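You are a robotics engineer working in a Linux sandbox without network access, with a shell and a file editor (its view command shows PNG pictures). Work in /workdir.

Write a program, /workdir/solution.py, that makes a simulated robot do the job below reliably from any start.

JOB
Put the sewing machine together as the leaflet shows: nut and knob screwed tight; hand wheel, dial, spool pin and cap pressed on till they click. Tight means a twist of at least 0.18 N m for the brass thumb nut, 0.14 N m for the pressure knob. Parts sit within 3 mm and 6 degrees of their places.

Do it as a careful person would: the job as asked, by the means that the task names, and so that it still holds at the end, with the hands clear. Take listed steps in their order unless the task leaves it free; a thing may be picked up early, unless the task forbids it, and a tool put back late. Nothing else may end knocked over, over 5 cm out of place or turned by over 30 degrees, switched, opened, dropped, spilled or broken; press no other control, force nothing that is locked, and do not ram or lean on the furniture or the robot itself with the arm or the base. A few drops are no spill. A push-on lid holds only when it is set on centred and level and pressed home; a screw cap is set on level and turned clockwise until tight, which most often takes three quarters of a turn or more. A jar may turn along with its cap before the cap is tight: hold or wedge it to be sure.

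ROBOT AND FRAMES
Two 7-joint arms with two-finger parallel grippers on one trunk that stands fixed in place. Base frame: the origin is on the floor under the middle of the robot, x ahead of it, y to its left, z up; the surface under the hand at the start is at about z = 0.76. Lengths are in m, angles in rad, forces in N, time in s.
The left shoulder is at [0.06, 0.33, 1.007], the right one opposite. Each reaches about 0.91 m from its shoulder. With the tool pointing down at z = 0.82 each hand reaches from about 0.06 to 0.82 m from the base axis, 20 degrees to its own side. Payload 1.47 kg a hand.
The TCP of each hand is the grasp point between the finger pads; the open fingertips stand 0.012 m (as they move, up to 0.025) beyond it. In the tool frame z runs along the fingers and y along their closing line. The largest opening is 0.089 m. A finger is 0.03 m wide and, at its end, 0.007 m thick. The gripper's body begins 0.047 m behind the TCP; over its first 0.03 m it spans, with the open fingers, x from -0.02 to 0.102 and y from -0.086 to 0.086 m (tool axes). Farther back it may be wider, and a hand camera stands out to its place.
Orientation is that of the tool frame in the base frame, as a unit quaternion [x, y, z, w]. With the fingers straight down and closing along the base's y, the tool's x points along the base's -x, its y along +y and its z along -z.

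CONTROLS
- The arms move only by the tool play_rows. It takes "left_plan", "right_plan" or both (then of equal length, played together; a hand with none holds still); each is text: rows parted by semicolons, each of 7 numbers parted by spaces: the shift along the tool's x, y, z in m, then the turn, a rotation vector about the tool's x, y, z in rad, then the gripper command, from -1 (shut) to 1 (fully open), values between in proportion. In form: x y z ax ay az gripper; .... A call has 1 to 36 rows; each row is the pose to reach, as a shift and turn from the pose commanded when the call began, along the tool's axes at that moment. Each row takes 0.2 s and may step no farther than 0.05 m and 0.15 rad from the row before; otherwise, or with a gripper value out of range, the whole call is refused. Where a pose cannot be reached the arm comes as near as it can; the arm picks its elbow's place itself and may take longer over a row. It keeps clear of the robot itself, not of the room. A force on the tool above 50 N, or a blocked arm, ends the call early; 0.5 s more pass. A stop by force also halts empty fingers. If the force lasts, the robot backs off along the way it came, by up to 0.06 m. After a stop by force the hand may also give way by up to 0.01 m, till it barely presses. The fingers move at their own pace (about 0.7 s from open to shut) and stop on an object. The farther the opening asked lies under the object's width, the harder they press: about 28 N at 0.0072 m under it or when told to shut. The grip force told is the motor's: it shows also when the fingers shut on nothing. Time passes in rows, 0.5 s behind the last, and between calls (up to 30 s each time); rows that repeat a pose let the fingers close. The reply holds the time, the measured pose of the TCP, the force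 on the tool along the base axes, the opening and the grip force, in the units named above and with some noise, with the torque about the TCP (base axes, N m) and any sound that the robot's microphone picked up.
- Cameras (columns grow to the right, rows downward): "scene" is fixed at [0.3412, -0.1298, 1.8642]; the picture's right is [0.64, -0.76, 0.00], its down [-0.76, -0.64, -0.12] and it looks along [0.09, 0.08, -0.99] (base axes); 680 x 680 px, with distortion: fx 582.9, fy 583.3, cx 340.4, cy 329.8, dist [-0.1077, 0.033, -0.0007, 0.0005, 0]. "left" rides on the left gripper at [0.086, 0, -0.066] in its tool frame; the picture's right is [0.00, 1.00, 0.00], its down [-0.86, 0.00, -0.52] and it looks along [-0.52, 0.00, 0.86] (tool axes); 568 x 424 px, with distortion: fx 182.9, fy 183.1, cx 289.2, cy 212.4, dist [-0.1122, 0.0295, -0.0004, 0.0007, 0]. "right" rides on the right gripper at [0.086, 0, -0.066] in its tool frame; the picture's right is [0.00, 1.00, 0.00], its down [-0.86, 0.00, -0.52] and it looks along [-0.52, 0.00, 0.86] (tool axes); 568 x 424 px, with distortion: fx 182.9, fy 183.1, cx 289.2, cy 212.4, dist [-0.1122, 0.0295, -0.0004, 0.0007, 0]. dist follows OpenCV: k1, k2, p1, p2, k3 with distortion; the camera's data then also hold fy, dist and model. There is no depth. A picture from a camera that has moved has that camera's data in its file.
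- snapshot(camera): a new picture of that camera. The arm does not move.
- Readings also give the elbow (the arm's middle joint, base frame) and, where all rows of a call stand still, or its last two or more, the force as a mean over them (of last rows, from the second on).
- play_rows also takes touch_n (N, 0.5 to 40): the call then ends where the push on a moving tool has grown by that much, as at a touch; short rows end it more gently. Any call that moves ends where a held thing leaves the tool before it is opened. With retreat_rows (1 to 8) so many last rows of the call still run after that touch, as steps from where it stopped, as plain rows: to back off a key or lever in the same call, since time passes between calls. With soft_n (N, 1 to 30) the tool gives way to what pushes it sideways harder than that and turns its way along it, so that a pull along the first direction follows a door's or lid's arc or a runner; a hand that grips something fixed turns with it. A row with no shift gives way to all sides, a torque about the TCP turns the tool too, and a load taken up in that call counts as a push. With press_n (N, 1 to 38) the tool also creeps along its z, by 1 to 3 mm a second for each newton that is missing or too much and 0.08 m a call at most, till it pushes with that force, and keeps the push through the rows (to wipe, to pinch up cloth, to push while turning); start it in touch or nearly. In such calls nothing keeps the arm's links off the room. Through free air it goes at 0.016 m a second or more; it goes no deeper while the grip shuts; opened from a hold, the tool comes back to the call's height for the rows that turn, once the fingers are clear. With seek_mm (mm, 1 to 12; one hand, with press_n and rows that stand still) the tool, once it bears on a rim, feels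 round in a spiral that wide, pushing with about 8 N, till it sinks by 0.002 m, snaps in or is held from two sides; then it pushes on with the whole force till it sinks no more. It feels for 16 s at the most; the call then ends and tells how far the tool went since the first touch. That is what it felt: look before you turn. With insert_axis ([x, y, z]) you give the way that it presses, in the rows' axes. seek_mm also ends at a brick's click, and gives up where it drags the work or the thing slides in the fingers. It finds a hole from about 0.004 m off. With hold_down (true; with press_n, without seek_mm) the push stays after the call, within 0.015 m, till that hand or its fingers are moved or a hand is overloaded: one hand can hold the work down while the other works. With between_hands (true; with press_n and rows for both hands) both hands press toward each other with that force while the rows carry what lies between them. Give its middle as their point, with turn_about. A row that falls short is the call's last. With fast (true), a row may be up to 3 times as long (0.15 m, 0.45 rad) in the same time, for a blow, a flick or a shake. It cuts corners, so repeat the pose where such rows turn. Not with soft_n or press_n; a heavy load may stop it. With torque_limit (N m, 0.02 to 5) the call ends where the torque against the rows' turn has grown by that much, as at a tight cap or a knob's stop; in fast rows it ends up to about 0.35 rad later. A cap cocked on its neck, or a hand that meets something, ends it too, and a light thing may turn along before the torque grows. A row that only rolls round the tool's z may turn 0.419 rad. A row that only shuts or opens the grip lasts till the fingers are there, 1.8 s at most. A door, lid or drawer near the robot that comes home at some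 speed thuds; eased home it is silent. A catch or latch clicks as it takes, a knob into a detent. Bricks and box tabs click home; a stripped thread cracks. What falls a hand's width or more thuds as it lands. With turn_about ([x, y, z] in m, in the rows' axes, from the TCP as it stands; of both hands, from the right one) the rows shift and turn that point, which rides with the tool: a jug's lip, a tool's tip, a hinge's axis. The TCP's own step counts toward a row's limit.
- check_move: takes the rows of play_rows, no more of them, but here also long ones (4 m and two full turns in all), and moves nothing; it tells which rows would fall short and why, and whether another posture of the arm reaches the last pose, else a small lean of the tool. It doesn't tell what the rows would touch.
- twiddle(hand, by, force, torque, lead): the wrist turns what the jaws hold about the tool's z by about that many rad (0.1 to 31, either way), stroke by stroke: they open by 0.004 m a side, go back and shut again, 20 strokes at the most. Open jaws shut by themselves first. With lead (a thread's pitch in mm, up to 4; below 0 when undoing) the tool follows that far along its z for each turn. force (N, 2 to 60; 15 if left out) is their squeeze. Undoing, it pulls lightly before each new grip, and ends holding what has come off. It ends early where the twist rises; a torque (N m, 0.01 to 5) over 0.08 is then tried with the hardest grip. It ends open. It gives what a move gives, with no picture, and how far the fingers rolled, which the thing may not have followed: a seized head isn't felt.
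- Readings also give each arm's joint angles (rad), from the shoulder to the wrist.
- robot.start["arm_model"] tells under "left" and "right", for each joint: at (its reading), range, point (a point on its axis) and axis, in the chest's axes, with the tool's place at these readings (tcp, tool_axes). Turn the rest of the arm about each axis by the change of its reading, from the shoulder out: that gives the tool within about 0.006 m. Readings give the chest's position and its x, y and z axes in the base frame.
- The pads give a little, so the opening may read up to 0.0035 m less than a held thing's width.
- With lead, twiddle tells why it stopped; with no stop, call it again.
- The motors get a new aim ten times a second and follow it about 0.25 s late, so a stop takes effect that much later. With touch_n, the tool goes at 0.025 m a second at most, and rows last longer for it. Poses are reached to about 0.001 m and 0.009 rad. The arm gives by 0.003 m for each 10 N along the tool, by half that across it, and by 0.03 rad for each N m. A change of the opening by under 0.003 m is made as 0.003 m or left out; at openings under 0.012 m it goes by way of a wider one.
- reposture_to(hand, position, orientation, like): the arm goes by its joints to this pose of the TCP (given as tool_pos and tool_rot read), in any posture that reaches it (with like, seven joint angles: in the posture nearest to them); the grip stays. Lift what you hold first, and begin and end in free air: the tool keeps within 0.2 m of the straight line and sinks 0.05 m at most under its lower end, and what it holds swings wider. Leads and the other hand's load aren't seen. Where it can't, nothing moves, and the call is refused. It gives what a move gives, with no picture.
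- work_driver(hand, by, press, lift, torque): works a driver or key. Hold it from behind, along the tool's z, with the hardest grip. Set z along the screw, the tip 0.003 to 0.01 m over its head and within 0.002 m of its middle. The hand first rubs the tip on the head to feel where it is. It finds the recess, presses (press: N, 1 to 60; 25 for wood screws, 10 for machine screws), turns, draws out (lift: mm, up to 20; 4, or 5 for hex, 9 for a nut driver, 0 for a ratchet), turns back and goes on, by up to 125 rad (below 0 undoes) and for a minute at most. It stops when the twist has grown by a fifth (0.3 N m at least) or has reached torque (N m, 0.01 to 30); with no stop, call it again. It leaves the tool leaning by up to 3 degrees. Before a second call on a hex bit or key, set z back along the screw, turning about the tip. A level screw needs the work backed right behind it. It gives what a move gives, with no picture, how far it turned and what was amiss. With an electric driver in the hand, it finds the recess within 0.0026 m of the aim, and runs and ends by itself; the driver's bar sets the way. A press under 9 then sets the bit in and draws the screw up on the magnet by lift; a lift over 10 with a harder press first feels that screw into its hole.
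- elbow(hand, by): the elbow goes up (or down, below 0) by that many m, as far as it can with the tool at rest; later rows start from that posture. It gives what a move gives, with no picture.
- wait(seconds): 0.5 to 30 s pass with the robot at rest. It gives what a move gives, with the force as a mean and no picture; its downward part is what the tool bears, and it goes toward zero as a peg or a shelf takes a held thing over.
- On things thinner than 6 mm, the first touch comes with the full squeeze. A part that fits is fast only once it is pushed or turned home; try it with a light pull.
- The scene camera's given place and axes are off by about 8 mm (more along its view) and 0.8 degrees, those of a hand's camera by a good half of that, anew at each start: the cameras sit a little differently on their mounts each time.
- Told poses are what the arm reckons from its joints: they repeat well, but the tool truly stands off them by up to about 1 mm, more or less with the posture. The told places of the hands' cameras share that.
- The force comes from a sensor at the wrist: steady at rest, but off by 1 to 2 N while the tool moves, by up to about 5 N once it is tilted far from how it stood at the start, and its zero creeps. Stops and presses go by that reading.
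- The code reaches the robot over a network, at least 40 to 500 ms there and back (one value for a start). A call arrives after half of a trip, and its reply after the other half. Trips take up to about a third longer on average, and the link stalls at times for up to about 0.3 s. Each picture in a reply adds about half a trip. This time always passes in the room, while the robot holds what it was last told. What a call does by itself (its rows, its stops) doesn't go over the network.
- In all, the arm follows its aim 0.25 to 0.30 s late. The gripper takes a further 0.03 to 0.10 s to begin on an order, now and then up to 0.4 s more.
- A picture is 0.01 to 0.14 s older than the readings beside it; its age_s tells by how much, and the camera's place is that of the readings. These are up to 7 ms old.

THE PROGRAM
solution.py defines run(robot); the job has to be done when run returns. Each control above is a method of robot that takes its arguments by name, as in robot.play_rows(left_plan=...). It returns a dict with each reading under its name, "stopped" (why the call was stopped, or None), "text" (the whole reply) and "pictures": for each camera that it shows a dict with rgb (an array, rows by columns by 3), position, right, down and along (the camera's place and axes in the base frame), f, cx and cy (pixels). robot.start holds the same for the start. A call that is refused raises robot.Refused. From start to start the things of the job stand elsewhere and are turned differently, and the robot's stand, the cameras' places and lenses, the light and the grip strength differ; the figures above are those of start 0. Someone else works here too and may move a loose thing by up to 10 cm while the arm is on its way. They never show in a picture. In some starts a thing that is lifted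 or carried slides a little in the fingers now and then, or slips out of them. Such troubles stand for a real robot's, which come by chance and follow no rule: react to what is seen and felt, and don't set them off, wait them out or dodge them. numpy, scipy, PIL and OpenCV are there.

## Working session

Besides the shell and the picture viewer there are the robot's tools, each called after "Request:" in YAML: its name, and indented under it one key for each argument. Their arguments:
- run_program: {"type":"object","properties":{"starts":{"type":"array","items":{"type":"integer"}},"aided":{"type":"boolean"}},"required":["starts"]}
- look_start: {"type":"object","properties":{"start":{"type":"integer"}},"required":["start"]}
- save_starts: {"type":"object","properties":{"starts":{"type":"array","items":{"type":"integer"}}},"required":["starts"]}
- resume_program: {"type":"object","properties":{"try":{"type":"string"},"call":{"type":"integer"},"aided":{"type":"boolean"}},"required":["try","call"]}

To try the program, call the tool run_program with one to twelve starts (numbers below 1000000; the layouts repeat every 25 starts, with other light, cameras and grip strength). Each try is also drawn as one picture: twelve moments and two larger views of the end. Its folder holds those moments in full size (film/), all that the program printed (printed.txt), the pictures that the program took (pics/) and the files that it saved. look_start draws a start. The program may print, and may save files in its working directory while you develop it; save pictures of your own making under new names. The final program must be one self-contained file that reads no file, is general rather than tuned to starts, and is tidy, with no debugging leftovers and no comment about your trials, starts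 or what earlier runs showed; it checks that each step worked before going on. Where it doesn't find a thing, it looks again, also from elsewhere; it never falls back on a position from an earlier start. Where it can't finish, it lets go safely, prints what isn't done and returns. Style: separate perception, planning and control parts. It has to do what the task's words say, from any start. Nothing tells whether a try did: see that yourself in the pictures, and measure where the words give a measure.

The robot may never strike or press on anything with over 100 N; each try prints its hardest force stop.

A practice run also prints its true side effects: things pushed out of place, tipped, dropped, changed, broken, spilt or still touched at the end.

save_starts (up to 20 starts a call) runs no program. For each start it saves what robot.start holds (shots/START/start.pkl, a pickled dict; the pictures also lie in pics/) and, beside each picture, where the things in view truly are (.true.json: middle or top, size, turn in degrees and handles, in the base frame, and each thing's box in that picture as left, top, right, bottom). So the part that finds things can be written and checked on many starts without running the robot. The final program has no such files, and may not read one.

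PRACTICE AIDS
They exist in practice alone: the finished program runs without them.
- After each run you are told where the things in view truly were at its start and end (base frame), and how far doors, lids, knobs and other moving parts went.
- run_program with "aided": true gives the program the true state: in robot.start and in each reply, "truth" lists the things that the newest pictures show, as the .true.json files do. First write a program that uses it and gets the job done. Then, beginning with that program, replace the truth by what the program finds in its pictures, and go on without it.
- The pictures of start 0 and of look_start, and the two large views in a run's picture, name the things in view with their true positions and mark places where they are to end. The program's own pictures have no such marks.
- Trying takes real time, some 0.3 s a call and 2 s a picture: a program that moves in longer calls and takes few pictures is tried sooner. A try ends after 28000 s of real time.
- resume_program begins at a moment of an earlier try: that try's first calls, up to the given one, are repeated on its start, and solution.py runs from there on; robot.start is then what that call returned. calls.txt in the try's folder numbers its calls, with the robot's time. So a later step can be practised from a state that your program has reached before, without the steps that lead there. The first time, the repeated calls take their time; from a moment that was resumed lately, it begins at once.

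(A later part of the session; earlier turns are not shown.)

```bash
cd /workdir/dev; cat p0_head.py
```

```text
"""Assembles the toy sewing machine of the leaflet with two arms.

Layout of this file:
  1. geometry    frames, and the shapes of the parts, the kit's board and the hand
  2. perception  fits those shapes to the edges and colours in the pictures
  3. planning    kinematics, clearance, and the choice of hand, grasp and path
  4. control     guarded moves, gripping and feeling parts into place
  5. the job     the leaflet's steps in their order, each checked before the next

Lengths are in metres, except in the shape tables, which are in millimetres.
"""
import contextlib
import copy
import functools
import math

import cv2
import numpy as np
from scipy import linalg, ndimage
from scipy.spatial.transform import Rotation

MM = 0.001
DEG = math.pi / 180
X, Y, Z = np.eye(3)
HANDS = ("left", "right")


# =============================================================================
# 1. Geometry
# =============================================================================

def unit(v):
    v = np.asarray(v, float)
    return v / (np.linalg.norm(v, axis=-1, keepdims=True) + 1e-12)


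def turn(vector):
    """Rotation matrix of a rotation vector."""
    return cv2.Rodrigues(np.asarray(vector, float))[0]


def turn_vector(matrix):
    return Rotation.from_matrix(matrix).as_rotvec()


def turn_between(a, b):
    """The shortest rotation that takes direction a to direction b."""
    a, b = unit(a), unit(b)
    axis = np.cross(a, b)
    if np.linalg.norm(axis) < 1e-6:
        axis = np.cross(a, Y if abs(a[1]) < 0.9 else X)
    return turn(unit(axis) * angle_between(a, b))


def angle_between(a, b):
    return math.acos(np.clip(unit(a) @ unit(b), -1, 1))


def frame(position=(0, 0, 0), axes=None):
    pose = np.eye(4)
    pose[:3, 3] = position
    if axes is not None:
        pose[:3, :3] = axes
    return pose


def frame_mm(position, axis=Z):
    return frame(np.asarray(position, float) * MM, turn_between(Z, axis))


def inverse(pose):
    return frame(-pose[:3, :3].T @ pose[:3, 3], pose[:3, :3].T)


def carry(pose, points):
    return points @ pose[:3, :3].T + pose[:3, 3]


def shifted(pose, shift):
    return frame(pose[:3, 3] + shift, pose[:3, :3])


def nudged(pose, step):
    """The pose after a shift and a turn about its own origin, both along the outer axes."""
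    return frame(pose[:3, 3] + step[:3], turn(step[3:]) @ pose[:3, :3])


def difference(pose, origin):
    """The step that nudges origin onto pose."""
    return np.r_[pose[:3, 3] - origin[:3, 3], turn_vector(pose[:3, :3] @ origin[:3, :3].T)]


def nearest_rotation(matrix):
    left, _, right = np.linalg.svd(matrix)
    return left @ right


def between(a, b, share):
    return nudged(a, share * difference(b, a))


def grid(*ranges):
    return np.stack(np.meshgrid(*ranges, indexing="ij"), -1).reshape(-1, len(ranges))


def heading(angle):
    return np.array([math.cos(angle), math.sin(angle), 0.0])


class Solids:
    """A set of boxes and cylinders (round about their own z), for sight lines and clearance."""

    def __init__(self, poses=(), halves=(), rounds=()):
        self.poses = np.reshape(poses, (-1, 4, 4))
        self.halves = np.reshape(halves, (-1, 3))
        self.rounds = np.array(rounds, bool)

    def __add__(self, other):
        return Solids(np.r_[self.poses, other.poses], np.r_[self.halves, other.halves],
                      np.r_[self.rounds, other.rounds])

    def at(self, pose):
        return Solids(pose @ self.poses, self.halves, self.rounds)

    def subset(self, keep):
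        return Solids(self.poses[keep], self.halves[keep], self.rounds[keep])

    def local(self, points):
        return (points[None] - self.poses[:, None, :3, 3]) @ self.poses[:, :3, :3]

    def distances(self, points):
        """Signed distance from each solid (rows) to each point (columns)."""
        p = np.abs(self.local(points))
        p[self.rounds, :, 0] = np.hypot(p[self.rounds, :, 0], p[self.rounds, :, 1])
        p[self.rounds, :, 1] = -1.0
        p -= self.halves[:, None]
        inside = np.minimum(np.maximum(np.maximum(p[..., 0], p[..., 1]), p[..., 2]), 0)
        np.maximum(p, 0, out=p)
        return np.sqrt(np.einsum("kni,kni->kn", p, p)) + inside

    def clearance(self, points):
        return self.distances(points).min(0, initial=1.0)

    def near(self, point, radius):
        return self.subset(self.distances(point[None])[:, 0] < radius)

    def heights(self, points):
        """The top of the highest upright solid under each of the points."""
        over = (np.abs(self.local(points)[..., :2]) <= self.halves[:, None, :2]).all(-1)
        tops = (self.poses[:, 2, 3] + self.halves[:, 2])[:, None]
        return np.where(over & (tops < points[:, 2]), tops, 0).max(0, initial=0)

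    def hide(self, points, eye):
        """Which of the points can't be seen from the eye."""
        if not len(self.poses) or not len(points):
            return np.zeros(len(points), bool)
        start = self.local(points)
        ray = self.local(eye[None]) - start + 1e-12
        half = self.halves[:, None] - 0.3 * MM
        a, b = (-half - start) / ray, (half - start) / ray
        enter, leave = np.minimum(a, b).max(-1), np.maximum(a, b).min(-1)
        o, d = start[self.rounds, :, :2], ray[self.rounds, :, :2]
        dd, od = (d * d).sum(-1), (o * d).sum(-1)
        square = od * od - dd * ((o * o).sum(-1) - half[self.rounds, :, 0] ** 2)
        root = np.sign(square) * np.sqrt(np.abs(square))
        enter[self.rounds] = np.maximum(enter[self.rounds], (-od - root) / dd)
        leave[self.rounds] = np.minimum(leave[self.rounds], (-od + root) / dd)
        return ((enter < leave) & (leave > 0) & (enter < 1)).any(0)


class Shape:
    """A rigid thing in its own frame: edge samples, coloured skin samples and solids.

    An edge sample has a point, a tangent, the normals of the two faces that meet there, the
    radius to which it is rounded, a side (+1 or -1 on the outline of a rod, else 0), a length
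    and a weight.  A skin sample has a point, a normal and an area.  The building methods take
    millimetres.
    """

    def __init__(self, spacing=2.0):
        self.spacing = spacing
        self.edges = np.zeros((0, 16))
        self.skin = np.zeros((0, 7))
        self.paints = np.zeros(0, object)
        self.solids = Solids()

    def _edge(self, at, points, tangent, n1, n2, length, bevel=0.0, side=0, weight=1.0):
        rows = np.zeros((len(points), 16))
        rows[:, :3] = carry(at, points * MM)
        for column, direction in ((3, tangent), (6, n1), (9, n2)):
            rows[:, column:column + 3] = unit(direction) @ at[:3, :3].T
        rows[:, 12:] = bevel * MM, side, length / len(points) * MM, weight
        self.edges = np.r_[self.edges, rows]

    def _skin(self, at, points, normal, paint, area):
        if paint:
            normals = np.broadcast_to(unit(normal) @ at[:3, :3].T, points.shape)
            areas = np.full(len(points), area * MM ** 2 / len(points))
            self.skin = np.r_[self.skin, np.c_[carry(at, points * MM), normals, areas]]
            self.paints = np.r_[self.paints, [paint] * len(points)]

    def _sheet(self, a, b, normal, paint, spacing=None):
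        """Skin over the flat rectangle with those opposite corners."""
        points = grid(*(self._between(p, q, spacing or 2 * self.spacing) for p, q in zip(a, b)))
        self._skin(np.eye(4), points, normal, paint, np.prod(np.sort(np.abs(np.subtract(b, a)))[1:]))

    def _between(self, a, b, spacing=None):
        a, b = np.asarray(a, float), np.asarray(b, float)
        count = max(1, round(np.linalg.norm(b - a) / (spacing or self.spacing) + 0.013))
        return a + np.multiply.outer((np.arange(count) + 0.5) / count, b - a)

    def _around(self, radius, start=0.0, end=2 * math.pi, spacing=None):
        spacing = min(spacing or self.spacing, 0.5 * radius + 0.1) / (radius + 0.1)
        angles = self._between(start, end, spacing)
        return np.c_[np.cos(angles), np.sin(angles), 0 * angles]

    def line(self, a, b, n1=Z, n2=None, bevel=0.0, weight=1.0):
        along = np.subtract(b, a)
        self._edge(np.eye(4), self._between(a, b), along, n1, n1 if n2 is None else n2,
                   np.linalg.norm(along), bevel, weight=weight)
        return self

    def circle(self, centre, radius, axis=Z, n1=(0, 1), n2=(0, 1), bevel=0.0, weight=1.0,
               arc=(0.0, 2 * math.pi)):
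        """A round edge; its faces' normals are given as (outward, along the axis)."""
        out = self._around(radius, *arc)
        self._edge(frame_mm(centre, axis), out * radius, np.cross(Z, out),
                   n1[0] * out + n1[1] * Z, n2[0] * out + n2[1] * Z,
                   radius * (arc[1] - arc[0]), bevel, weight=weight)
        return self

    def rectangle(self, x, y, z, weight=1.0):
        """The outline of a level patch that faces up."""
        corners = [(x[0], y[0], z), (x[1], y[0], z), (x[1], y[1], z), (x[0], y[1], z)]
        for a, b in zip(corners, corners[1:] + corners[:1]):
            self.line(a, b, weight=weight)
        return self

    def spot(self, centre, radius, axis=Z, paint="hole", weight=1.0):
        """The mouth of a hole, or a round mark."""
        points = self._around(0.4 * radius, spacing=3.0) * 0.4 * radius
        self._skin(frame_mm(centre, axis), points, Z, paint, math.pi * radius ** 2)
        return self.circle(centre, radius, axis, weight=weight)

    def box(self, x, y, z, shrink=0.0):
        low, high = np.array([x, y, z], float).T * MM
        half = (high - low) / 2 - shrink * MM
        self.solids += Solids(frame((low + high) / 2), half, [False])
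        return self

    def cylinder(self, centre, radius, z, axis=Z):
        pose = frame_mm(centre, axis) @ frame_mm((0, 0, (z[0] + z[1]) / 2))
        self.solids += Solids(pose, np.array([radius, radius, (z[1] - z[0]) / 2]) * MM, [True])
        return self

    def lathe(self, profile, centre=(0, 0, 0), axis=Z):
        """A round body.  The profile runs up its outside, in rows of (radius, height, weight of
        the edge there, paint of the face that follows)."""
        at = frame_mm(centre, axis)
        knots = np.array([row[:2] for row in profile], float)
        normals = unit(np.diff(knots, axis=0)[:, ::-1] * [1, -1])
        for i, (radius, height, weight, paint) in enumerate(profile):
            if weight:
                self.circle(carry(at, Z * height * MM) / MM, radius, axis, normals[max(i - 1, 0)],
                            normals[min(i, len(normals) - 1)], weight=weight)
            if i == len(normals):
                break
            (next_radius, next_height), normal = knots[i + 1], normals[i]
            if normal[0] > 0.99:
                self.cylinder(centre, min(radius, next_radius), (height, next_height), axis)
                if next_height - height >= 2.5:
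                    for side in (-1, 1):
                        self._edge(at, self._between(Z * height, Z * next_height), Z, X, X,
                                   next_height - height, (radius + next_radius) / 2, side)
            rings = self._between(knots[i], knots[i + 1], 2 * self.spacing)
            band = np.linalg.norm(knots[i + 1] - knots[i]) / len(rings)
            for r, z in rings:
                out = self._around(r, spacing=2 * self.spacing)
                self._skin(at, out * r + Z * z, normal[0] * out + normal[1] * Z, paint, 2 * math.pi * r * band)
        return self

    def block(self, x, y, z, paint=None, corner=0.0, bevel=0.0, weights=(1.0, 1.0, 1.0),
              solid=True):
        """A block with upright corners rounded by corner and level edges rounded by bevel.
        The weights are those of its bottom, upright and top edges."""
        centres = [(x[1] - corner, y[1] - corner), (x[0] + corner, y[1] - corner),
                   (x[0] + corner, y[0] + corner), (x[1] - corner, y[0] + corner)]
        for i, centre in enumerate(centres):
            before, out = heading(i * math.pi / 2), heading((i + 1) * math.pi / 2)
            a, b = np.r_[centre, 0] + corner * out, np.r_[centres[(i + 1) % 4], 0] + corner * out
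            for height, up, weight in ((z[0], -1, weights[0]), (z[1], 1, weights[2])):
                if weight:
                    self.line(a + Z * height, b + Z * height, out, up * Z, bevel, weight)
                    if corner > 2.5:
                        self.circle((*centre, height), corner, Z, (1, 0), (0, up), bevel, weight,
                                    (i * math.pi / 2, (i + 1) * math.pi / 2))
            if weights[1]:
                tip = a + corner * before
                self.line(tip + Z * (z[0] + bevel), tip + Z * (z[1] - bevel), before, out, corner,
                          weights[1])
            self._sheet(a + Z * (z[0] + bevel), b + Z * (z[1] - bevel), out, paint)
        inset = 0.3 * corner + bevel
        for height, up in ((z[0], -Z), (z[1], Z)):
            self._sheet((x[0] + inset, y[0] + inset, height), (x[1] - inset, y[1] - inset, height), up, paint)
        return self.box(x, y, z, 0.3 * bevel) if solid and corner <= bevel else (
            self._rounded_solid(x, y, z, corner, bevel) if solid else self)

    def _rounded_solid(self, x, y, z, corner, bevel):
        cut = 0.6 * corner
        self.box((x[0] + cut, x[1] - cut), y, z, 0.3 * bevel)
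        return self.box(x, (y[0] + cut, y[1] - cut), z, 0.3 * bevel)

    def patch(self, x, y, z, paint, spacing=None):
        """Repaints a level patch, seen from above; with no paint, it just wipes it."""
        sx, sy, up = self.skin[:, [0, 1, 5]].T
        keep = ~((sx > x[0] * MM) & (sx < x[1] * MM) & (sy > y[0] * MM) & (sy < y[1] * MM) & (up > 0.9))
        self.skin, self.paints = self.skin[keep], self.paints[keep]
        self._sheet((x[0], y[0], z), (x[1], y[1], z), Z, paint, spacing)
        return self

    def joined(self, other, pose):
        """This shape and another, which has that pose in its frame, as one."""
        both = Shape(self.spacing)
        edges, skin = other.edges.copy(), other.skin.copy()
        for rows, directions in ((edges, (3, 6, 9)), (skin, (3,))):
            rows[:, :3] = carry(pose, rows[:, :3])
            for column in directions:
                rows[:, column:column + 3] = rows[:, column:column + 3] @ pose[:3, :3].T
        both.edges, both.skin = np.r_[self.edges, edges], np.r_[self.skin, skin]
        both.paints, both.solids = np.r_[self.paints, other.paints], self.solids + other.solids.at(pose)
        return both

    def hull(self):
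        """Points spread over the whole surface."""
        return np.r_[self.edges[self.edges[:, 13] == 0, :3], self.skin[:, :3]]

    def outline(self, eye):
        """Edge points as seen from the eye, and their weights (zero where they face away)."""
        point, tangent, n1, n2 = (self.edges[:, i:i + 3] for i in (0, 3, 6, 9))
        bevel, side, _, weight = self.edges[:, 12:].T
        mitre = (n1 + n2) / (1 + dot(n1, n2))[:, None]
        core = point - (bevel * (side == 0))[:, None] * mitre
        sight = eye - core
        sight -= dot(sight, tangent)[:, None] * tangent
        lean = np.minimum(bevel / (np.linalg.norm(sight, axis=1) + 1e-9), 1)
        sight = unit(sight)
        facing = (dot(n1, sight) > lean + 0.03) * 1 + (dot(n2, sight) > lean + 0.03)
        across = np.cross(tangent, sight)
        across *= np.where(side == 0, np.sign(dot(across, mitre)), side)[:, None]
        grazing = across * np.sqrt(1 - lean ** 2)[:, None] + sight * lean[:, None]
        rim = (side != 0) | (facing == 1)
        normal = np.where(rim[:, None], grazing, unit(mitre))
        shown = rim | ((facing == 2) & (bevel < 1.1 * MM))
        return core + bevel[:, None] * normal, weight * shown


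def dot(a, b):
    return np.einsum("...i,...i->...", a, b)
```

```bash
cd /workdir/dev; sed -n 1,400p p2_fit.py
```

```text
# =============================================================================
# 2. Perception
# =============================================================================

# Each paint: its hue as log(red/green) and log(blue/green), the spread of both, and the least
# and greatest brightness that it shows, all relative to the bed's cream top.
PAINTS = {
    "cream": (0.02, -0.02, 0.07, 0.09, 0.35, 1.8),
    "white": (-0.01, 0.07, 0.07, 0.08, 0.45, 2.2),
    "steel": (-0.02, 0.08, 0.11, 0.13, 0.28, 2.4),
    "black": (-0.03, 0.09, 0.12, 0.13, 0.0, 0.38),
    "hole": (0.05, 0.0, 0.3, 0.4, 0.0, 0.3),
    "wood": (0.27, -0.3, 0.1, 0.15, 0.25, 0.75),
    "brass": (0.22, -0.85, 0.12, 0.22, 0.25, 1.5),
    "teal": (-0.75, 0.08, 0.3, 0.1, 0.2, 1.0),
    "green": (-0.8, -0.57, 0.25, 0.15, 0.2, 0.8),
    "pink": (0.72, 0.38, 0.25, 0.15, 0.18, 1.2),
    "red": (1.15, -0.07, 0.35, 0.18, 0.2, 1.0),
}
DIRECTIONS = 8
SURE, LIKELY, PLAUSIBLE, FAINT = 0.68, 0.62, 0.56, 0.46


class Camera:
    """What is learnt about a camera: how it truly sits on its mount, how the frame in which its
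    poses are told lies in the common one, and the colour that it gives the bed."""

    def __init__(self):
        self.mount = np.eye(4)
        self.base = np.eye(4)
        self.white = None


class View:
    """One picture with its camera, and the solids that stood in its way."""

    def __init__(self, picture, camera, blockers=Solids()):
        axes = nearest_rotation(np.c_[picture["right"], picture["down"], picture["along"]])
        self.told = frame(picture["position"], axes)
        self.camera = camera
        self.blockers = blockers.at(camera.base @ self.told @ inverse(LENS))
        self.focal = np.array([picture["f"], picture.get("fy", picture["f"])])
        self.centre = np.array([picture["cx"], picture["cy"]])
        self.lens = np.array(picture.get("dist", np.zeros(5)), float)
        self.rgb = np.asarray(picture["rgb"])

    @property
    def pose(self):
        return self.camera.base @ self.told @ self.camera.mount

    @property
    def eye(self):
        return self.pose[:3, 3]

    @functools.lru_cache(maxsize=8)
    def maps(self):
        """The smoothed picture and its slopes along columns and rows."""
        smooth = cv2.GaussianBlur(self.rgb.astype(np.float32), (0, 0), 0.6)
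        return smooth, cv2.Scharr(smooth, -1, 1, 0) / 32, cv2.Scharr(smooth, -1, 0, 1) / 32

    @functools.lru_cache(maxsize=8)
    def layers(self):
        """How well each pixel suits an edge of each direction, then each paint (0 to 255)."""
        smooth, slope_x, slope_y = self.maps()
        xx, xy, yy = (dot(a, b) for a, b in ((slope_x, slope_x), (slope_x, slope_y), (slope_y, slope_y)))
        brightness, layers = smooth.mean(-1), []
        for c, s, _ in (heading(math.pi * i / DIRECTIONS).tolist() for i in range(DIRECTIONS)):
            across = np.maximum(c * c * xx + 2 * c * s * xy + s * s * yy, 0)
            layers.append(edge_strength(np.sqrt(across), np.sqrt(np.abs(xx + yy - across)), brightness))
        white = self.camera.white
        if white is None:
            white = np.percentile(smooth[::4, ::4], 97, axis=(0, 1))
        tone = tones(smooth, white)
        return np.array([np.uint8(255 * layer + 0.5) for layer in layers + [paint_match(tone, paint) for paint in PAINTS]])

    def window(self, spot, radius, grain):
        """The piece of the picture round a spot, with pixels no finer than the grain there."""
        scale = min(1.0, np.linalg.norm(spot - self.eye) / self.focal[0] / grain)
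        box, size = self.project(spot + radius * grid(*[[-1, 1]] * 3)), np.array(self.rgb.shape[1::-1])
        low = np.clip(box.min(0) - 4 / scale, 0, size - 40).astype(int)
        high = np.clip(box.max(0) + 4 / scale, low + 40, size).astype(int)
        piece = copy.copy(self)
        piece.rgb = cv2.resize(self.rgb[low[1]:high[1], low[0]:high[0]], None, fx=scale, fy=scale,
                               interpolation=cv2.INTER_AREA)
        piece.focal, piece.centre = self.focal * scale, (self.centre - low + 0.5) * scale - 0.5
        return piece

    def project(self, points):
        p = carry(inverse(self.pose), points)
        depth = np.maximum(p[..., 2], 0.2 * np.linalg.norm(p, axis=-1))
        x, y = p[..., 0] / depth, p[..., 1] / depth
        k1, k2, p1, p2, k3 = self.lens
        r = x * x + y * y
        radial = 1 + r * (k1 + r * (k2 + r * k3))
        return self.centre + self.focal * np.stack([x * radial + 2 * p1 * x * y + p2 * (r + 2 * x * x),
                                                    y * radial + 2 * p2 * x * y + p1 * (r + 2 * y * y)], -1)

    def inside(self, pixels, border=4):
        height, width = self.rgb.shape[:2]
        return ((pixels[..., 0] > border) & (pixels[..., 0] < width - 1 - border)
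                & (pixels[..., 1] > border) & (pixels[..., 1] < height - 1 - border))

    def sees(self, points, solids):
        return self.inside(self.project(points)) & ~(solids + self.blockers).hide(points, self.eye)


def tones(rgb, white):
    """Hue (two numbers) and brightness of colours, on a log scale relative to the white."""
    red, green, blue = np.moveaxis(np.log(rgb / np.float32(white) + np.float32(0.04)), -1, 0)
    return red - green, blue - green, np.maximum(np.maximum(red, green), blue)


def paint_match(tone, paint):
    red, blue, red_spread, blue_spread, darkest, brightest = PAINTS[paint]
    light = tone[2] - np.clip(tone[2], math.log(darkest + 0.04), math.log(brightest + 0.04))
    miss = ((tone[0] - red) / red_spread) ** 2 + ((tone[1] - blue) / blue_spread) ** 2 + (light / 0.15) ** 2
    return 1 / (1 + (miss / 4) ** 2)


def sample(image, pixels, method=cv2.INTER_LINEAR):
    grid = pixels.reshape(len(pixels), -1, 2).astype(np.float32)
    values = cv2.remap(image, grid, None, method, borderMode=cv2.BORDER_REPLICATE)
    return values.reshape(pixels.shape[:-1] + image.shape[2:])


def edge_strength(across, along, brightness):
    """How surely a slope across a line, against that along it, is an edge (0 to 1)."""
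    power = np.maximum(across ** 2 - 1.5 * along ** 2, 0)
    return power / (power + (1.6 + 0.022 * brightness) ** 2)


class Trace:
    """The edges of a shape that one view shows, and the picture's edges next to each sample."""

    def __init__(self, shape, pose, view, others, reach=None, stride=1):
        self.view = view
        points, weight = shape.outline(carry(inverse(pose), view.eye))
        index = np.flatnonzero(weight > 0)[::stride]
        self.index = index[view.sees(carry(pose, points[index]), shape.solids.at(pose) + others)]
        self.points = points[self.index]
        self.pixels = view.project(carry(pose, self.points))
        edges = shape.edges[self.index]
        run = view.project(carry(pose, self.points + edges[:, 3:6] * edges[:, 14:15])) - self.pixels
        self.weight = stride * weight[self.index] * np.minimum(np.linalg.norm(run, axis=1), 3.0)
        self.tangent = unit(run)
        self.normal = self.tangent[:, ::-1] * [1, -1]
        if reach and len(self.index):
            self._probe(reach)

    def _probe(self, reach):
        offsets = np.arange(-reach - 0.5, reach + 0.6, 0.5)
        line = self.pixels[:, None] + offsets[:, None] * self.normal[:, None]
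        spots = line[:, :, None] + np.array([-0.7, 0.7])[:, None] * self.tangent[:, None, None]
        smooth, slope_x, slope_y = self.view.maps()
        gx, gy = (sample(slope, spots, cv2.INTER_CUBIC).mean(2) for slope in (slope_x, slope_y))
        nx, ny = self.normal.T[:, :, None, None]
        across = np.linalg.norm(gx * nx + gy * ny, axis=-1)
        along = np.linalg.norm(gx * ny - gy * nx, axis=-1)
        before, here, after = across[:, :-2], across[:, 1:-1], across[:, 2:]
        peak = (here >= before) & (here > after)
        self.offsets = offsets[1:-1] + peak * 0.25 * (before - after) / (before - 2 * here + after - 1e-6)
        dominance = here / (ndimage.maximum_filter1d(across, 11, axis=1)[:, 1:-1] + 1e-6)
        self.strength = (peak * np.minimum(1, 2.5 * dominance) ** 2
                         * edge_strength(across, along, sample(smooth, line).mean(-1))[:, 1:-1])

    def misses(self, pixels, spread):
        """For samples now at these pixels: the way to the likeliest edge, and its support."""
        gap = self.offsets - dot(pixels - self.pixels, self.normal)[:, None]
        support = self.strength * np.exp(-0.5 * (gap / spread) ** 2)
        best = support.argmax(1)[:, None]
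        return np.take_along_axis(gap, best, 1)[:, 0], np.take_along_axis(support, best, 1)[:, 0]

    def slopes(self, pose, with_mount=False):
        """Where the samples are, and how far each moves along its normal as the pose (and the
        camera's mount) is nudged."""
        points = carry(pose, self.points)
        moved = self.view.project(points[:, None] + np.r_[np.eye(3), [np.zeros(3)]] * 1e-5)
        push = dot(moved[:, :3] - moved[:, 3:], self.normal[:, None]) / 1e-5
        slopes = np.c_[push, np.cross(points - pose[:3, 3], push)]
        if with_mount:
            axes = self.view.pose[:3, :3]
            slopes = np.c_[slopes, -push @ axes, -np.cross(points - self.view.eye, push) @ axes]
        return moved[:, 3], slopes


def traces_of(shape, pose, views, others, reach):
    traces = (Trace(shape, pose, view, others, reach) for view in views)
    return [trace for trace in traces if len(trace.index) > 3]


EDGE_NOISE = 0.9


def slack(shift, turn_, axes=np.eye(3)):
    """The stiffness of a pose that may stray by so many millimetres along the axes, and so many
    degrees about them."""
    scaled = np.kron(np.eye(2), axes) / np.r_[np.broadcast_to(shift, 3) * MM, np.broadcast_to(turn_, 3) * DEG]
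    return scaled @ scaled.T


MOUNT_SLACK = slack((5, 5, 9), 0.6)


def fit_pose(shape, pose, views, stray, others=Solids(), spreads=(2.5, 1.2, 0.7), prior=None,
             camera=None):
    """The pose near the given one that lays the shape's edges on those of the pictures, straying
    little from the prior.  Where the views' camera is given, its mount is fitted as well."""
    prior = pose if prior is None else prior
    stiffness = linalg.block_diag(stray, MOUNT_SLACK) if camera else stray
    for spread in spreads:
        traces = traces_of(shape, pose, views, others, math.ceil(2.2 * spread + 0.5))
        for narrowing in (1.0, 0.85, 0.7):
            back = difference(prior, pose)
            if camera:
                back = np.r_[back, difference(np.eye(4), camera.mount)]
            matrix, pull = stiffness.copy(), stiffness @ back
            for trace in traces:
                pixels, slopes = trace.slopes(pose, bool(camera))
                gap, support = trace.misses(pixels, spread * narrowing)
                weight = trace.weight * support / EDGE_NOISE ** 2
                matrix += slopes.T @ (slopes * weight[:, None])
                pull += slopes.T @ (weight * gap)
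            step = np.linalg.solve(matrix, pull)
            pose = nudged(pose, step[:6])
            if camera:
                camera.mount = camera.mount @ nudged(np.eye(4), step[6:])
    return pose


def visible_skin(shape, pose, view, others, most=80):
    """Some of the skin samples that a view shows, their layers, and the pixels that each stands for."""
    eye = carry(inverse(pose), view.eye)
    sight = eye - shape.skin[:, :3]
    facing = dot(unit(sight), shape.skin[:, 3:6])
    index = np.flatnonzero(facing > 0.2)
    share = min(1, most / max(len(index), 1))
    index = index[np.arange(len(index)) * 0.618 % 1 <= share]
    index = index[view.sees(carry(pose, shape.skin[index, :3]), shape.solids.at(pose) + others)]
    area = facing[index] * shape.skin[index, 6] * view.focal[0] ** 2 / dot(sight[index], sight[index])
    layers = [DIRECTIONS + list(PAINTS).index(paint) for paint in shape.paints[index]]
    return shape.skin[index, :3], np.array(layers, int), area / share


def look_up(view, points, layers):
    """The values of those layers of the view at the points; 0.4, for no news, outside of it."""
    pixels = view.project(points)
    inside = view.inside(pixels, 0)
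    pixels = (pixels * inside[..., None] + 0.5).astype(int)
    return np.where(inside, view.layers()[layers, pixels[..., 1], pixels[..., 0]] / 255, 0.4)


SKIN_WEIGHT = 0.15


def sweep(shape, pose, shifts, views, others=Solids(), hasty=False):
    """The evidence for the shape at the pose with each of the shifts."""
    evidence = np.zeros(len(shifts))
    for view in views:
        points, layers, weights = visible_skin(shape, pose, view, others, 16 if hasty else 60)
        trace = Trace(shape, pose, view, others, stride=1 + hasty * len(shape.edges) // 60)
        keep = slice(None, None, 1 + len(trace.points) // 90)
        angles = np.arctan2(trace.normal[keep, 1], trace.normal[keep, 0])
        points = np.r_[points, trace.points[keep]]
        layers = np.r_[layers, np.round(angles / math.pi * DIRECTIONS).astype(int) % DIRECTIONS]
        weights = np.r_[weights * SKIN_WEIGHT * (1 + 2 * hasty), trace.weight[keep] * keep.step]
        evidence += (look_up(view, carry(pose, points) + shifts[:, None], layers) - 0.4) @ weights
    return evidence


def best_guesses(shape, poses, shifts, views, others, count, hasty=False):
    """Those of the poses, each with that of the shifts, for which there is the most evidence."""
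    evidence = np.array([sweep(shape, pose, shifts, views, others, hasty) for pose in poses])
    return [shifted(poses[i], shifts[evidence[i].argmax()]) for i in np.argsort(-evidence.max(1))[:count]]


def best_guess(shape, poses, shifts, views, others=Solids()):
    return best_guesses(shape, poses, shifts, views, others, 1)[0]


class Match:
    """How well the pictures bear out a shape at a pose."""

    def __init__(self, shape, pose, views, others=Solids()):
        self.pose = pose
        found = length = painted = area = 1e-9
        for trace in traces_of(shape, pose, views, others, 2):
            found += trace.weight @ trace.misses(trace.pixels, 0.7)[1]
            length += trace.weight.sum()
            points, layers, areas = visible_skin(shape, pose, trace.view, others)
            painted += look_up(trace.view, carry(pose, points), layers) @ areas
            area += areas.sum()
        self.length = length
        self.edges, self.paint = found / (length + 1), painted / (area + 1)
        self.evidence = found - 0.4 * length + SKIN_WEIGHT * (painted - 0.4 * area)
        self.grade = 0.65 * (found + 10) / (length + 40) + 0.35 * min(self.paint, self.edges + 0.32)


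def find_kit(world, views):
    """Where the kit roughly lies, by the colours of the board, the bed and the racked arm."""
    arm = world.parts["machine arm"]
    shape = Shape(10).joined(world.board, np.eye(4)).joined(world.bed, np.eye(4)).joined(arm.shape, arm.rack)
    up = np.flatnonzero(shape.skin[:, 5] > 0.9)
    chosen = np.concatenate([np.random.default_rng(0).choice(up[shape.paints[up] == paint], count)
                             for paint, count in (("cream", 50), ("hole", 15), ("teal", 35), ("wood", 40))])
    points = shape.skin[chosen, :3]
    layers = np.array([DIRECTIONS + list(PAINTS).index(paint) for paint in shape.paints[chosen]])
    centre, yaw = np.array([0.52, 0, TABLE_HEIGHT + BOARD_THICKNESS]), 0.0
    for reach, step, swing, pace in ((0.3, 0.02, 180, 10), (0.03, 0.005, 8, 2)):
        places = centre + grid(np.arange(-reach, reach + MM, step), np.arange(-reach, reach + MM, step), [0])
        yaws = yaw + np.arange(-swing, swing + 1, pace) * DEG
        scores = np.array([sum(look_up(view, places[:, None] + points @ turn(Z * angle).T, layers).mean(1)
                               for view in views) / len(views) for angle in yaws])
        best = np.unravel_index(scores.argmax(), scores.shape)
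        yaw, centre = yaws[best[0]], places[best[1]]
    return frame(centre, turn(Z * yaw))


def align_bed(world, views):
    """The bed's pose, sought round the kit's rough place."""
    shifts = grid(*[np.arange(-36, 37, 3) * MM] * 2, [0])
    turned = [world.kit @ frame(axes=turn(Z * angle * DEG)) for angle in np.arange(-7.5, 8, 1.5)]
    start = best_guess(world.bed, turned, shifts, views)
    return fit_pose(world.bed, start, views, slack((3, 3, 0.1), (0.02, 0.02, 2)))


def measure_white(world, views):
    """The colour that a camera gives the bed's top."""
    top = world.bed.skin[(world.bed.paints == "cream") & (world.bed.skin[:, 5] > 0.9), :3]
    points = carry(world.kit, top)
    colours = [sample(view.maps()[0], view.project(points))[view.sees(points, world.solids())] for view in views]
    return np.percentile(np.concatenate(colours), 70, axis=0)


def fit_mount(shape, pose, views, spot, others):
    """Finds a shape in each of a hand's pictures by itself, then the camera's mount and the
    shape's pose on which they all agree at the spot."""
    camera = views[0].camera
    shifts = grid(*[np.arange(-26, 27, 2) * MM] * 2, np.arange(-20, 21, 4) * MM)
    effects, misses = [], []
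    for view in views:
        start = best_guess(shape, [pose], shifts, [view], others)
        seen = carry(fit_pose(shape, start, [view], slack(3, 1), others), spot)
        axes = view.pose[:3, :3]
        effects.append(np.c_[np.eye(3), -axes, -np.cross(axes.T, seen - view.eye).T])
        misses.append(seen - carry(pose, spot))
    effects, misses, trust = np.array(effects), np.array(misses), np.full(len(views), MM ** -2)
    for _ in range(8):
        matrix = linalg.block_diag(np.eye(3) / 0.01 ** 2, MOUNT_SLACK) + np.einsum("n,nki,nkj->ij", trust, effects, effects)
        step = np.linalg.solve(matrix, np.einsum("n,nki,nk->i", trust, effects, misses))
        trust = 1 / (MM ** 2 + np.sum(np.square(effects @ step - misses), 1) / 2)
    camera.mount = camera.mount @ nudged(np.eye(4), step[3:])
    return fit_pose(shape, shifted(pose, step[:3]), views, slack(5, (0.1, 0.1, 2)), others,
                    (3, 2, 1.2, 0.8), camera=camera)


def attitudes(part, upright):
    """The ways in which a part may lie: on its seat, or else leaning or fallen over."""
    pace = np.clip(2.5 * MM / part.radius, 5 * DEG, 15 * DEG)
    sweep_ = 2 * math.pi / len(part.spins)
    yaws = [0.0] if part.round else np.arange(0, sweep_ - 0.01, pace if upright else 1.5 * pace)
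    if upright:
        return [turn(Z * yaw) for yaw in yaws]
    if part.round:
        leans = [(16, 6), (32, 10), (50, 14), (70, 16), (90, 20)] if part.small else [(20, 8), (65, 24), (92, 48), (115, 24)]
        leans += [(125, 12), (155, 6), (180, 1)] * (not part.flips)
        return [turn(heading(2 * math.pi * i / count) * lean * DEG) for lean, count in leans for i in range(count)]
    leans = [(22, 6), (45, 8)] if part.small else [(16, 4), (38, 4)][:1 + part.stands]
    tilts = [turn(heading(2 * math.pi * i / count) * lean * DEG) for lean, count in leans for i in range(count)]
    overturned = [turn(Y * math.pi), turn(Y * math.pi / 2), turn(-Y * math.pi / 2)]
    if part.small:
        overturned += [turn(X * math.pi / 2), turn(-X * math.pi / 2)]
    else:
        overturned += [tilt @ over for tilt in tilts for over in overturned[:1 if part.stands else 3]]
    return [turn(Z * yaw) @ axes for yaw in yaws for axes in tilts + overturned] + [
        turn(Z * (yaw + math.pi)) @ axes for yaw in yaws for axes in overturned if len(part.spins) == 2]


def best_views(views, spot, solids, count):
    """The views that show a spot best: near ones, from different sides."""
    around = spot + 0.012 * np.array([X, Y, Z, -X, -Y])
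    costs = np.array([math.log(np.linalg.norm(view.eye - spot)) + 3 * (1 - view.sees(around, solids).mean())
                      for view in views])
    sides, chosen = unit([view.eye - spot for view in views]), []
    while len(chosen) < count and costs.min(initial=1) < 0.6:
        chosen.append(views[costs.argmin()])
        costs += 0.6 * np.exp(-np.sum(np.square(sides - sides[costs.argmin()]), 1) / 0.15)
        costs[views.index(chosen[-1])] = np.inf
    return chosen


def settle(part, pose, views, others, stray=None, spreads=(2.0, 1.2, 0.7)):
    """Fits the part near a pose and tells how well it matches.  Long straight edges count for
    less, since other things have them too."""
    stray = slack(4, 8) if stray is None else stray
    match = Match(part.shape, fit_pose(part.shape, pose, views, stray, others, spreads), views, others)
    match.grade -= 0.0 if part.small or part.round else 0.08
    return match
```

```bash
cd /workdir/dev; sed -n 401,700p p2_fit.py
```

```text
def squared(part, pose):
    """The pose after the part is turned about its middle till its axis is plumb or level."""
    axis = pose[:3, 2]
    axes = turn_between(axis, axis * ((0, 0, 1) if abs(axis[2]) > 0.7 else (1, 1, 0))) @ pose[:3, :3]
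    return frame(carry(pose, part.middle) - axes @ part.middle, axes)


def levelled(part, match, views, others):
    """A part that seems to stand or lie nearly square is taken as square, if that fits about as well."""
    pose = squared(part, match.pose)
    if angle_between(pose[:3, 2], match.pose[:3, 2]) > 9 * DEG or part.radius > 0.07:
        return match
    level = settle(part, pose, views, others, slack(3, (0.02, 0.02, 5)), (1.2, 0.7))
    return level if level.evidence > match.evidence - 0.05 * match.length else match


def right_way_up(world, part, match, views, others):
    """The match, or that of the part turned over or round, if that fits clearly better."""
    if part.flips or part.radius > 0.1:
        return match
    about = frame(part.middle, turn(Z * math.pi)) @ frame(-part.middle)
    changes = [part.flip] + [about, about @ part.flip] * (len(part.spins) == 1)
    fit = settle if part.small else follow_part
    rivals = [levelled(part, fit(part, match.pose @ change, views, others), views, others) for change in changes]
    return max([match] + [rival for rival in rivals if world.allows(part, rival.pose)],
               key=lambda rival: (rival.evidence / match.length if part.small else rival.grade) + 0.015 * rival.pose[2, 2])


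def grounded(world, part, match, views, others):
    """The height of a small part that rests on the board or the table is known better than
    pictures tell it."""
    hull = carry(match.pose, part.hull)
    lowest = hull[hull[:, 2] < hull[:, 2].min() + MM]
    gap = hull[:, 2].min() - np.median(world.floor(lowest + Z * 0.01))
    if not part.small or abs(gap) > 3 * MM or world.over_bed(lowest).any():
        return match
    rested = settle(part, shifted(match.pose, -0.8 * gap * Z), views, others, slack((2, 2, 0.02), (0.02, 0.02, 2)), (1.2, 0.7))
    rested.grade = max(rested.grade, match.grade)
    return rested


def well_seen(part):
    """Whether one picture tells the part's depth and tilt."""
    return not (part.small or part.round)


def revised(part, pose, match, views, others):
    """The match's pose in place of the pose believed so far, if the pictures call for that."""
    gain = match.evidence - Match(part.shape, pose, views, others).evidence
    return match.pose if match.grade > FAINT and (well_seen(part) or gain > 0.12 * match.length) else pose


def recognise(part, spot, floors, views, others, upright):
    """Some good matches of the part with its middle near the spot and its underside between the
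    floors.  Of the many ways in which a large part may have fallen, a hasty pass picks some."""
    step = np.clip(part.radius / 11, 1.5 * MM, 5 * MM)
    poses = [frame(np.r_[(spot - axes @ part.middle)[:2], max(floors) - (part.hull @ axes[2]).min()], axes)
             for axes in attitudes(part, upright)]
    shifts = grid(*[np.arange(-6, 7) * step] * 2, -np.arange(0, np.ptp(floors) + 2 * MM, max(step, 3 * MM)))
    if well_seen(part) and not upright:
        leap = part.radius / 9
        pieces = [view.window(spot, part.radius + 6 * leap, 0.7 * leap) for view in views[:3]]
        shifts = grid(*[np.arange(-4, 5) * leap] * 2, -np.arange(0, np.ptp(floors) + 2 * MM, 1.3 * leap))
        poses = best_guesses(part.shape, poses, shifts, pieces, others.near(spot, 1.5 * part.radius), 40, True)
        shifts = grid(*[np.arange(-2, 3) * step] * 3)
    pieces = [view.window(spot, (1.3 if well_seen(part) else 1) * part.radius + 8 * step, 0.7 * step) for view in views]
    rough = [fit_pose(part.shape, pose, pieces, slack(4, 8), others, (3.0, 1.5, 1.0)[upright or not well_seen(part):])
             for pose in best_guesses(part.shape, poses, shifts, pieces, others, 4)]
    return [settle(part, pose, views, others) for pose in rough]


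def follow_part(part, pose, views, others, reach=4.5 * MM):
    """The best match of a part that lies about as it did, up to the reach away."""
    pieces = [view.window(carry(pose, part.middle), part.radius + 2 * reach, reach / 4) for view in views]
    shifts = grid(*[np.linspace(-reach, reach, 7)] * 3)
    start = best_guess(part.shape, [pose], shifts, pieces, others)
    return max((settle(part, guess, views, others) for guess in (pose, start)), key=lambda match: match.evidence)


def settle_load(part, tool, pose, view, others):
    """Fits a held part near a pose; the pads let it slide and swing, but only between them."""
    stray = slack((0.3, 0.3, 3), 1e3) + slack((1e3, 0.3, 1e3), (0.7, 4, 0.7), tool[:3, :3])
    return settle(part, pose, [view], others, stray)


def follow_load(part, tool, grip, view, others):
    """The best match of a held part, which may have sunk or swung between the fingers.  A large
    one is sought farther off if it is not made out nearby."""
    pose, pads = tool @ grip, carry(tool, Z * 0.015)
    best = settle_load(part, tool, pose, view, others)
    searches = [(1.0, np.outer(np.arange(-4, 13, 1.5) * MM, -way_out(tool)), range(-18, 19, 3))]
    if well_seen(part):
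        searches += [(least, grid(span, [0], span) @ tool[:3, :3].T * MM, range(-40, 41, 2))
                     for least, span in ((LIKELY, np.arange(-12, 13, 2)), (0.5, np.arange(-40, 41, 2.5)))]
    for least, shifts, angles in searches:
        if best.grade < least:
            swings = [frame(pads, turn(tool[:3, 1] * angle * DEG)) @ frame(-pads) @ pose for angle in angles]
            slid = settle_load(part, tool, best_guess(part.shape, swings, shifts, [view], others), view, others)
            best = slid if slid.grade > best.grade + 0.05 and slid.evidence > best.evidence else best
    return best


def follow_assembly(world, name, views, stray, others=Solids()):
    """The best match of the bed or a part, with all that is fitted to it, near its last pose."""
    shape, pose = world.assembly(name), world.pose(name)
    match = Match(shape, fit_pose(shape, pose, views, stray, others, (3.0, 2.0, 1.2, 0.7)), views, others)
    if match.grade > LIKELY:
        return match
    shifts = grid(*[np.arange(-15, 16, 1.5) * MM] * 2, [0])
    turned = [pose @ frame(axes=turn(Z * angle * DEG)) for angle in range(-6, 7)]
    pose = fit_pose(shape, best_guess(shape, turned, shifts, views, others), views,
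                    slack((2, 2, 0.1), (0.01, 0.01, 1)), others)
    moved = Match(shape, pose, views, others)
    return moved if moved.grade > match.grade + 0.05 else match


def follow_machine(world, views):
    """Follows the machine in new pictures.  The bed may slide with all that is on it; the arm has
    some play on the bed, and the cover on the arm."""
    tilt = 0.01 if world.clamped() else 0.25
    for name, stray in (("bed", slack((1, 1, 0.02), (0.01, 0.01, 0.3))), ("machine arm", slack((1, 1, 0.1), (tilt, tilt, 1))),
                        ("top cover", slack((0.2, 0.2, 0.02), (0.01, 0.01, 0.15)))):
        if name == "bed" or world.parts[name].fitted:
            loose = world.part_solids(*[part.name for part in world.riders(name)], name).near(world.pose(name)[:3, 3], 0.5)
            match = follow_assembly(world, name, views, stray, loose)
            debug("refresh", name, match.grade, match.length, mmdeg(difference(match.pose, world.pose(name))), name != "bed" and truth(world.parts[name], match.pose))
            if match.grade > PLAUSIBLE:
                world.move(name, match.pose)
    if world.parts["machine arm"].fitted:
        others = world.part_solids()
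        bed = fit_pose(world.bed, world.pose("bed"), views, slack((2, 2, 0.02), (0.01, 0.01, 1.5)), others, (3.0, 2.0, 1.2, 0.7))
        if Match(world.bed, bed, views, others).grade > LIKELY:
            world.bed_shift = inverse(world.kit) @ bed
        debug("swing", world.swing() / MM)


def identify(world, part, spot, views, upright):
    """The best match of a part that lies loose near the spot, upright or not."""
    others = world.solids(part.name).near(spot, 0.3)
    views = best_views(views, spot, others, 4)
    above = 0.005 if part.small else max(world.kit[2, 3] + BED_HEIGHT + MM - spot[2], 0)
    floors = world.floor(spot + grid(*[np.linspace(-1, 1, 7) * 0.8 * part.radius] * 2, [above]))
    floors = floors[np.abs(floors - np.median(floors)) < 0.02] if part.small else floors
    if not (upright or part.small or part.stands or part.round):
        floors = world.kit[2, 3] + np.array([-BOARD_THICKNESS, 0.065])
    if not views or not len(floors):
        return Match(part.shape, frame(spot), [])
    best = max(recognise(part, spot, floors, views, others, upright),
               key=lambda match: (world.allows(part, match.pose), match.evidence))
    return levelled(part, best, views, others)


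class Chart:
    """Pictures merged into one map of the table and of what stands on it up to a height, to tell
    where a part is worth looking for."""

    CELL = 3 * MM

    def __init__(self, world, views, solids, height=BED_HEIGHT + MM):
        xs, ys = np.arange(-0.24, 0.35, self.CELL), np.arange(-0.54, 0.54, self.CELL)
        places = carry(world.kit, grid(xs, ys, [height]))
        places[:, 2] = world.floor(places) + 10 * MM
        self.places = places.reshape(len(xs), len(ys), 3)
        coarse, colours, weights = self.places[1::3, 1::3], 0.0, 1e-3
        for view in views:
            seen = view.sees(coarse.reshape(-1, 3), solids).reshape(coarse.shape[:2])
            seen = cv2.resize(np.float32(seen), self.places.shape[1::-1]) > 0.9
            sight = self.places - view.eye
            weight = (seen * sight[..., 2] ** 4 / dot(sight, sight) ** 5)[..., None]
            colours += weight * sample(view.maps()[0], view.project(self.places)) / view.camera.white
            weights += weight
        self.seen = weights[..., 0] > 20
        tone = np.array(tones(colours / weights, 1.0), np.float32)
        self.paints = {paint: paint_match(tone, paint) for paint in PAINTS}
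        self.tone = tone / np.float32([0.2, 0.2, 0.45])[:, None, None]
        outside = np.maximum(np.abs(grid(xs, ys)) - [0.17, 0.34], 0).max(1)
        on_bed = places[:, 2] > world.kit[2, 3] + 0.025
        self.likely = (1 / (1 + (outside / 0.15) ** 2) - 0.3 * on_bed).reshape(self.seen.shape) * (xs > -0.21)[:, None]

    def _at(self, layers, offset):
        return np.roll(layers, tuple(-np.round(offset[:2] / self.CELL).astype(int)), (-2, -1))

    def _contrast(self, inside, outside, inner, outer):
        """For each pair of offsets and each place, how unlike the two are there (0 to 1)."""
        power = np.array([np.where(self._at(self.seen, b), np.square(self._at(inside, a) - self._at(outside, b)).sum(0), 0.7)
                          for a, b in zip(inner, outer)])
        return power / (1 + power)

    def _small(self, part, match, rays):
        def blurred(layers):
            return ndimage.gaussian_filter(layers, 4 * MM / self.CELL, axes=(-2, -1))
        tone = blurred(self.tone)
        mottle = np.sqrt(np.maximum(blurred(np.square(self.tone)) - np.square(tone), 0).sum(0, keepdims=True))
        features = np.r_[tone, 1.5 * mottle]
        contrast = self._contrast(features, features, 0 * rays, (part.radius + 8 * MM) * rays)
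        across = np.maximum(*np.split(contrast, 2)).min(0)
        return blurred(np.sqrt(across * contrast.mean(0)) * np.sqrt(blurred(match)))

    def _large(self, part, match, rays):
        if not part.stands:
            return ndimage.gaussian_filter(match, 0.3 * part.radius / self.CELL)
        half = np.ptp(part.hull, axis=0) / 2 * [1, 1, 0]
        rim = rays / np.abs(rays).max(1, keepdims=True)
        scores = []
        for yaw in np.arange(0, 180, 7.5) * DEG:
            inner, outer = ((rim * half + np.trunc(rim * 1.01) * step) @ turn(Z * yaw) for step in (-6 * MM, 6 * MM))
            contrast = np.exp(np.log(0.05 + self._contrast(self.tone, self.tone, inner, outer)).mean(0))
            scores.append(contrast * np.mean([self._at(match, offset) for offset in inner], 0))
        return np.max(scores, 0)

    def spots(self, part, known):
        """Likely places of the part's middle, away from the known solids, each with a score."""
        areas, paints = part.shape.skin[:, 6], part.shape.paints
        match = self.seen * np.max([self.paints[paint] for paint in set(paints)
                                    if areas[paints == paint].sum() > 0.25 * areas.sum()], 0)
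        rays = np.array([heading(angle) for angle in np.arange(16) * math.pi / 8])
        score = (self._small if part.round or part.small else self._large)(part, match, rays) * self.likely
        peaks = (score == ndimage.maximum_filter(score, round(1.6 * part.radius / self.CELL))) & (score > 0.1)
        rows = np.c_[self.places[peaks], score[peaks]]
        return rows[known.clearance(rows[:, :3]) > 4 * MM]


class Search:
    """A set of pictures in which parts are looked for.  Glare can hide a part in one picture, so
    halves of the set are charted as well as the whole."""

    def __init__(self, world, views):
        self.world, self.views = world, views
        solids = world.solids(*[part.name for part in world.parts.values() if not part.fitted and part.radius < 0.1])
        self.charts = [Chart(world, some, solids) for some in (views, views[::2], views[1::2]) if some]
        if world.parts["machine arm"].fitted:
            self.charts.append(Chart(world, views, solids, 0.17))

    def spots(self, part, count):
        known = self.world.part_solids(part.name)
        rows = np.concatenate([chart.spots(part, known) - [0, 0, 0, 0.1 * (chart is not self.charts[0])]
                               for chart in self.charts])
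        rows, chosen = rows[part.handled | ~self.world.over_bed(rows[:, :3])], []
        for row in rows[np.argsort(-rows[:, 3])]:
            if all(np.linalg.norm(row[:2] - other[:2]) > 0.5 * part.radius for other in chosen):
                chosen.append(row)
            if len(chosen) == count:
                break
        return [(row[:3], row[3]) for row in chosen]

    def matches(self, part, count, fallen, enough=LIKELY):
        """Matches of the part, best first: standing at so many spots, then fallen over at so
        many of those that promised most, till one is good enough."""
        matches, promising = [], []

        def try_spot(spot, upright):
            match = identify(self.world, part, spot, self.views, upright)
            matches.extend([match] * bool(self.world.allows(part, match.pose)))
            return match.grade

        def best():
            return max((match.grade for match in matches), default=0.0)

        for spot, score in self.spots(part, count):
            if best() < LIKELY:
                promising.append((try_spot(spot, True) + 0.5 * score, spot))
        for rank, (_, spot) in enumerate(sorted(promising, key=lambda pair: -pair[0])[:fallen]):
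            if best() < (enough if rank else LIKELY):
                try_spot(spot, False)
        distinct = []
        for match in sorted(matches, key=lambda match: -match.grade):
            middle = carry(match.pose, part.middle)
            if all(np.linalg.norm(middle - carry(other.pose, part.middle)) > part.radius for other in distinct):
                distinct.append(match)
        return distinct
```

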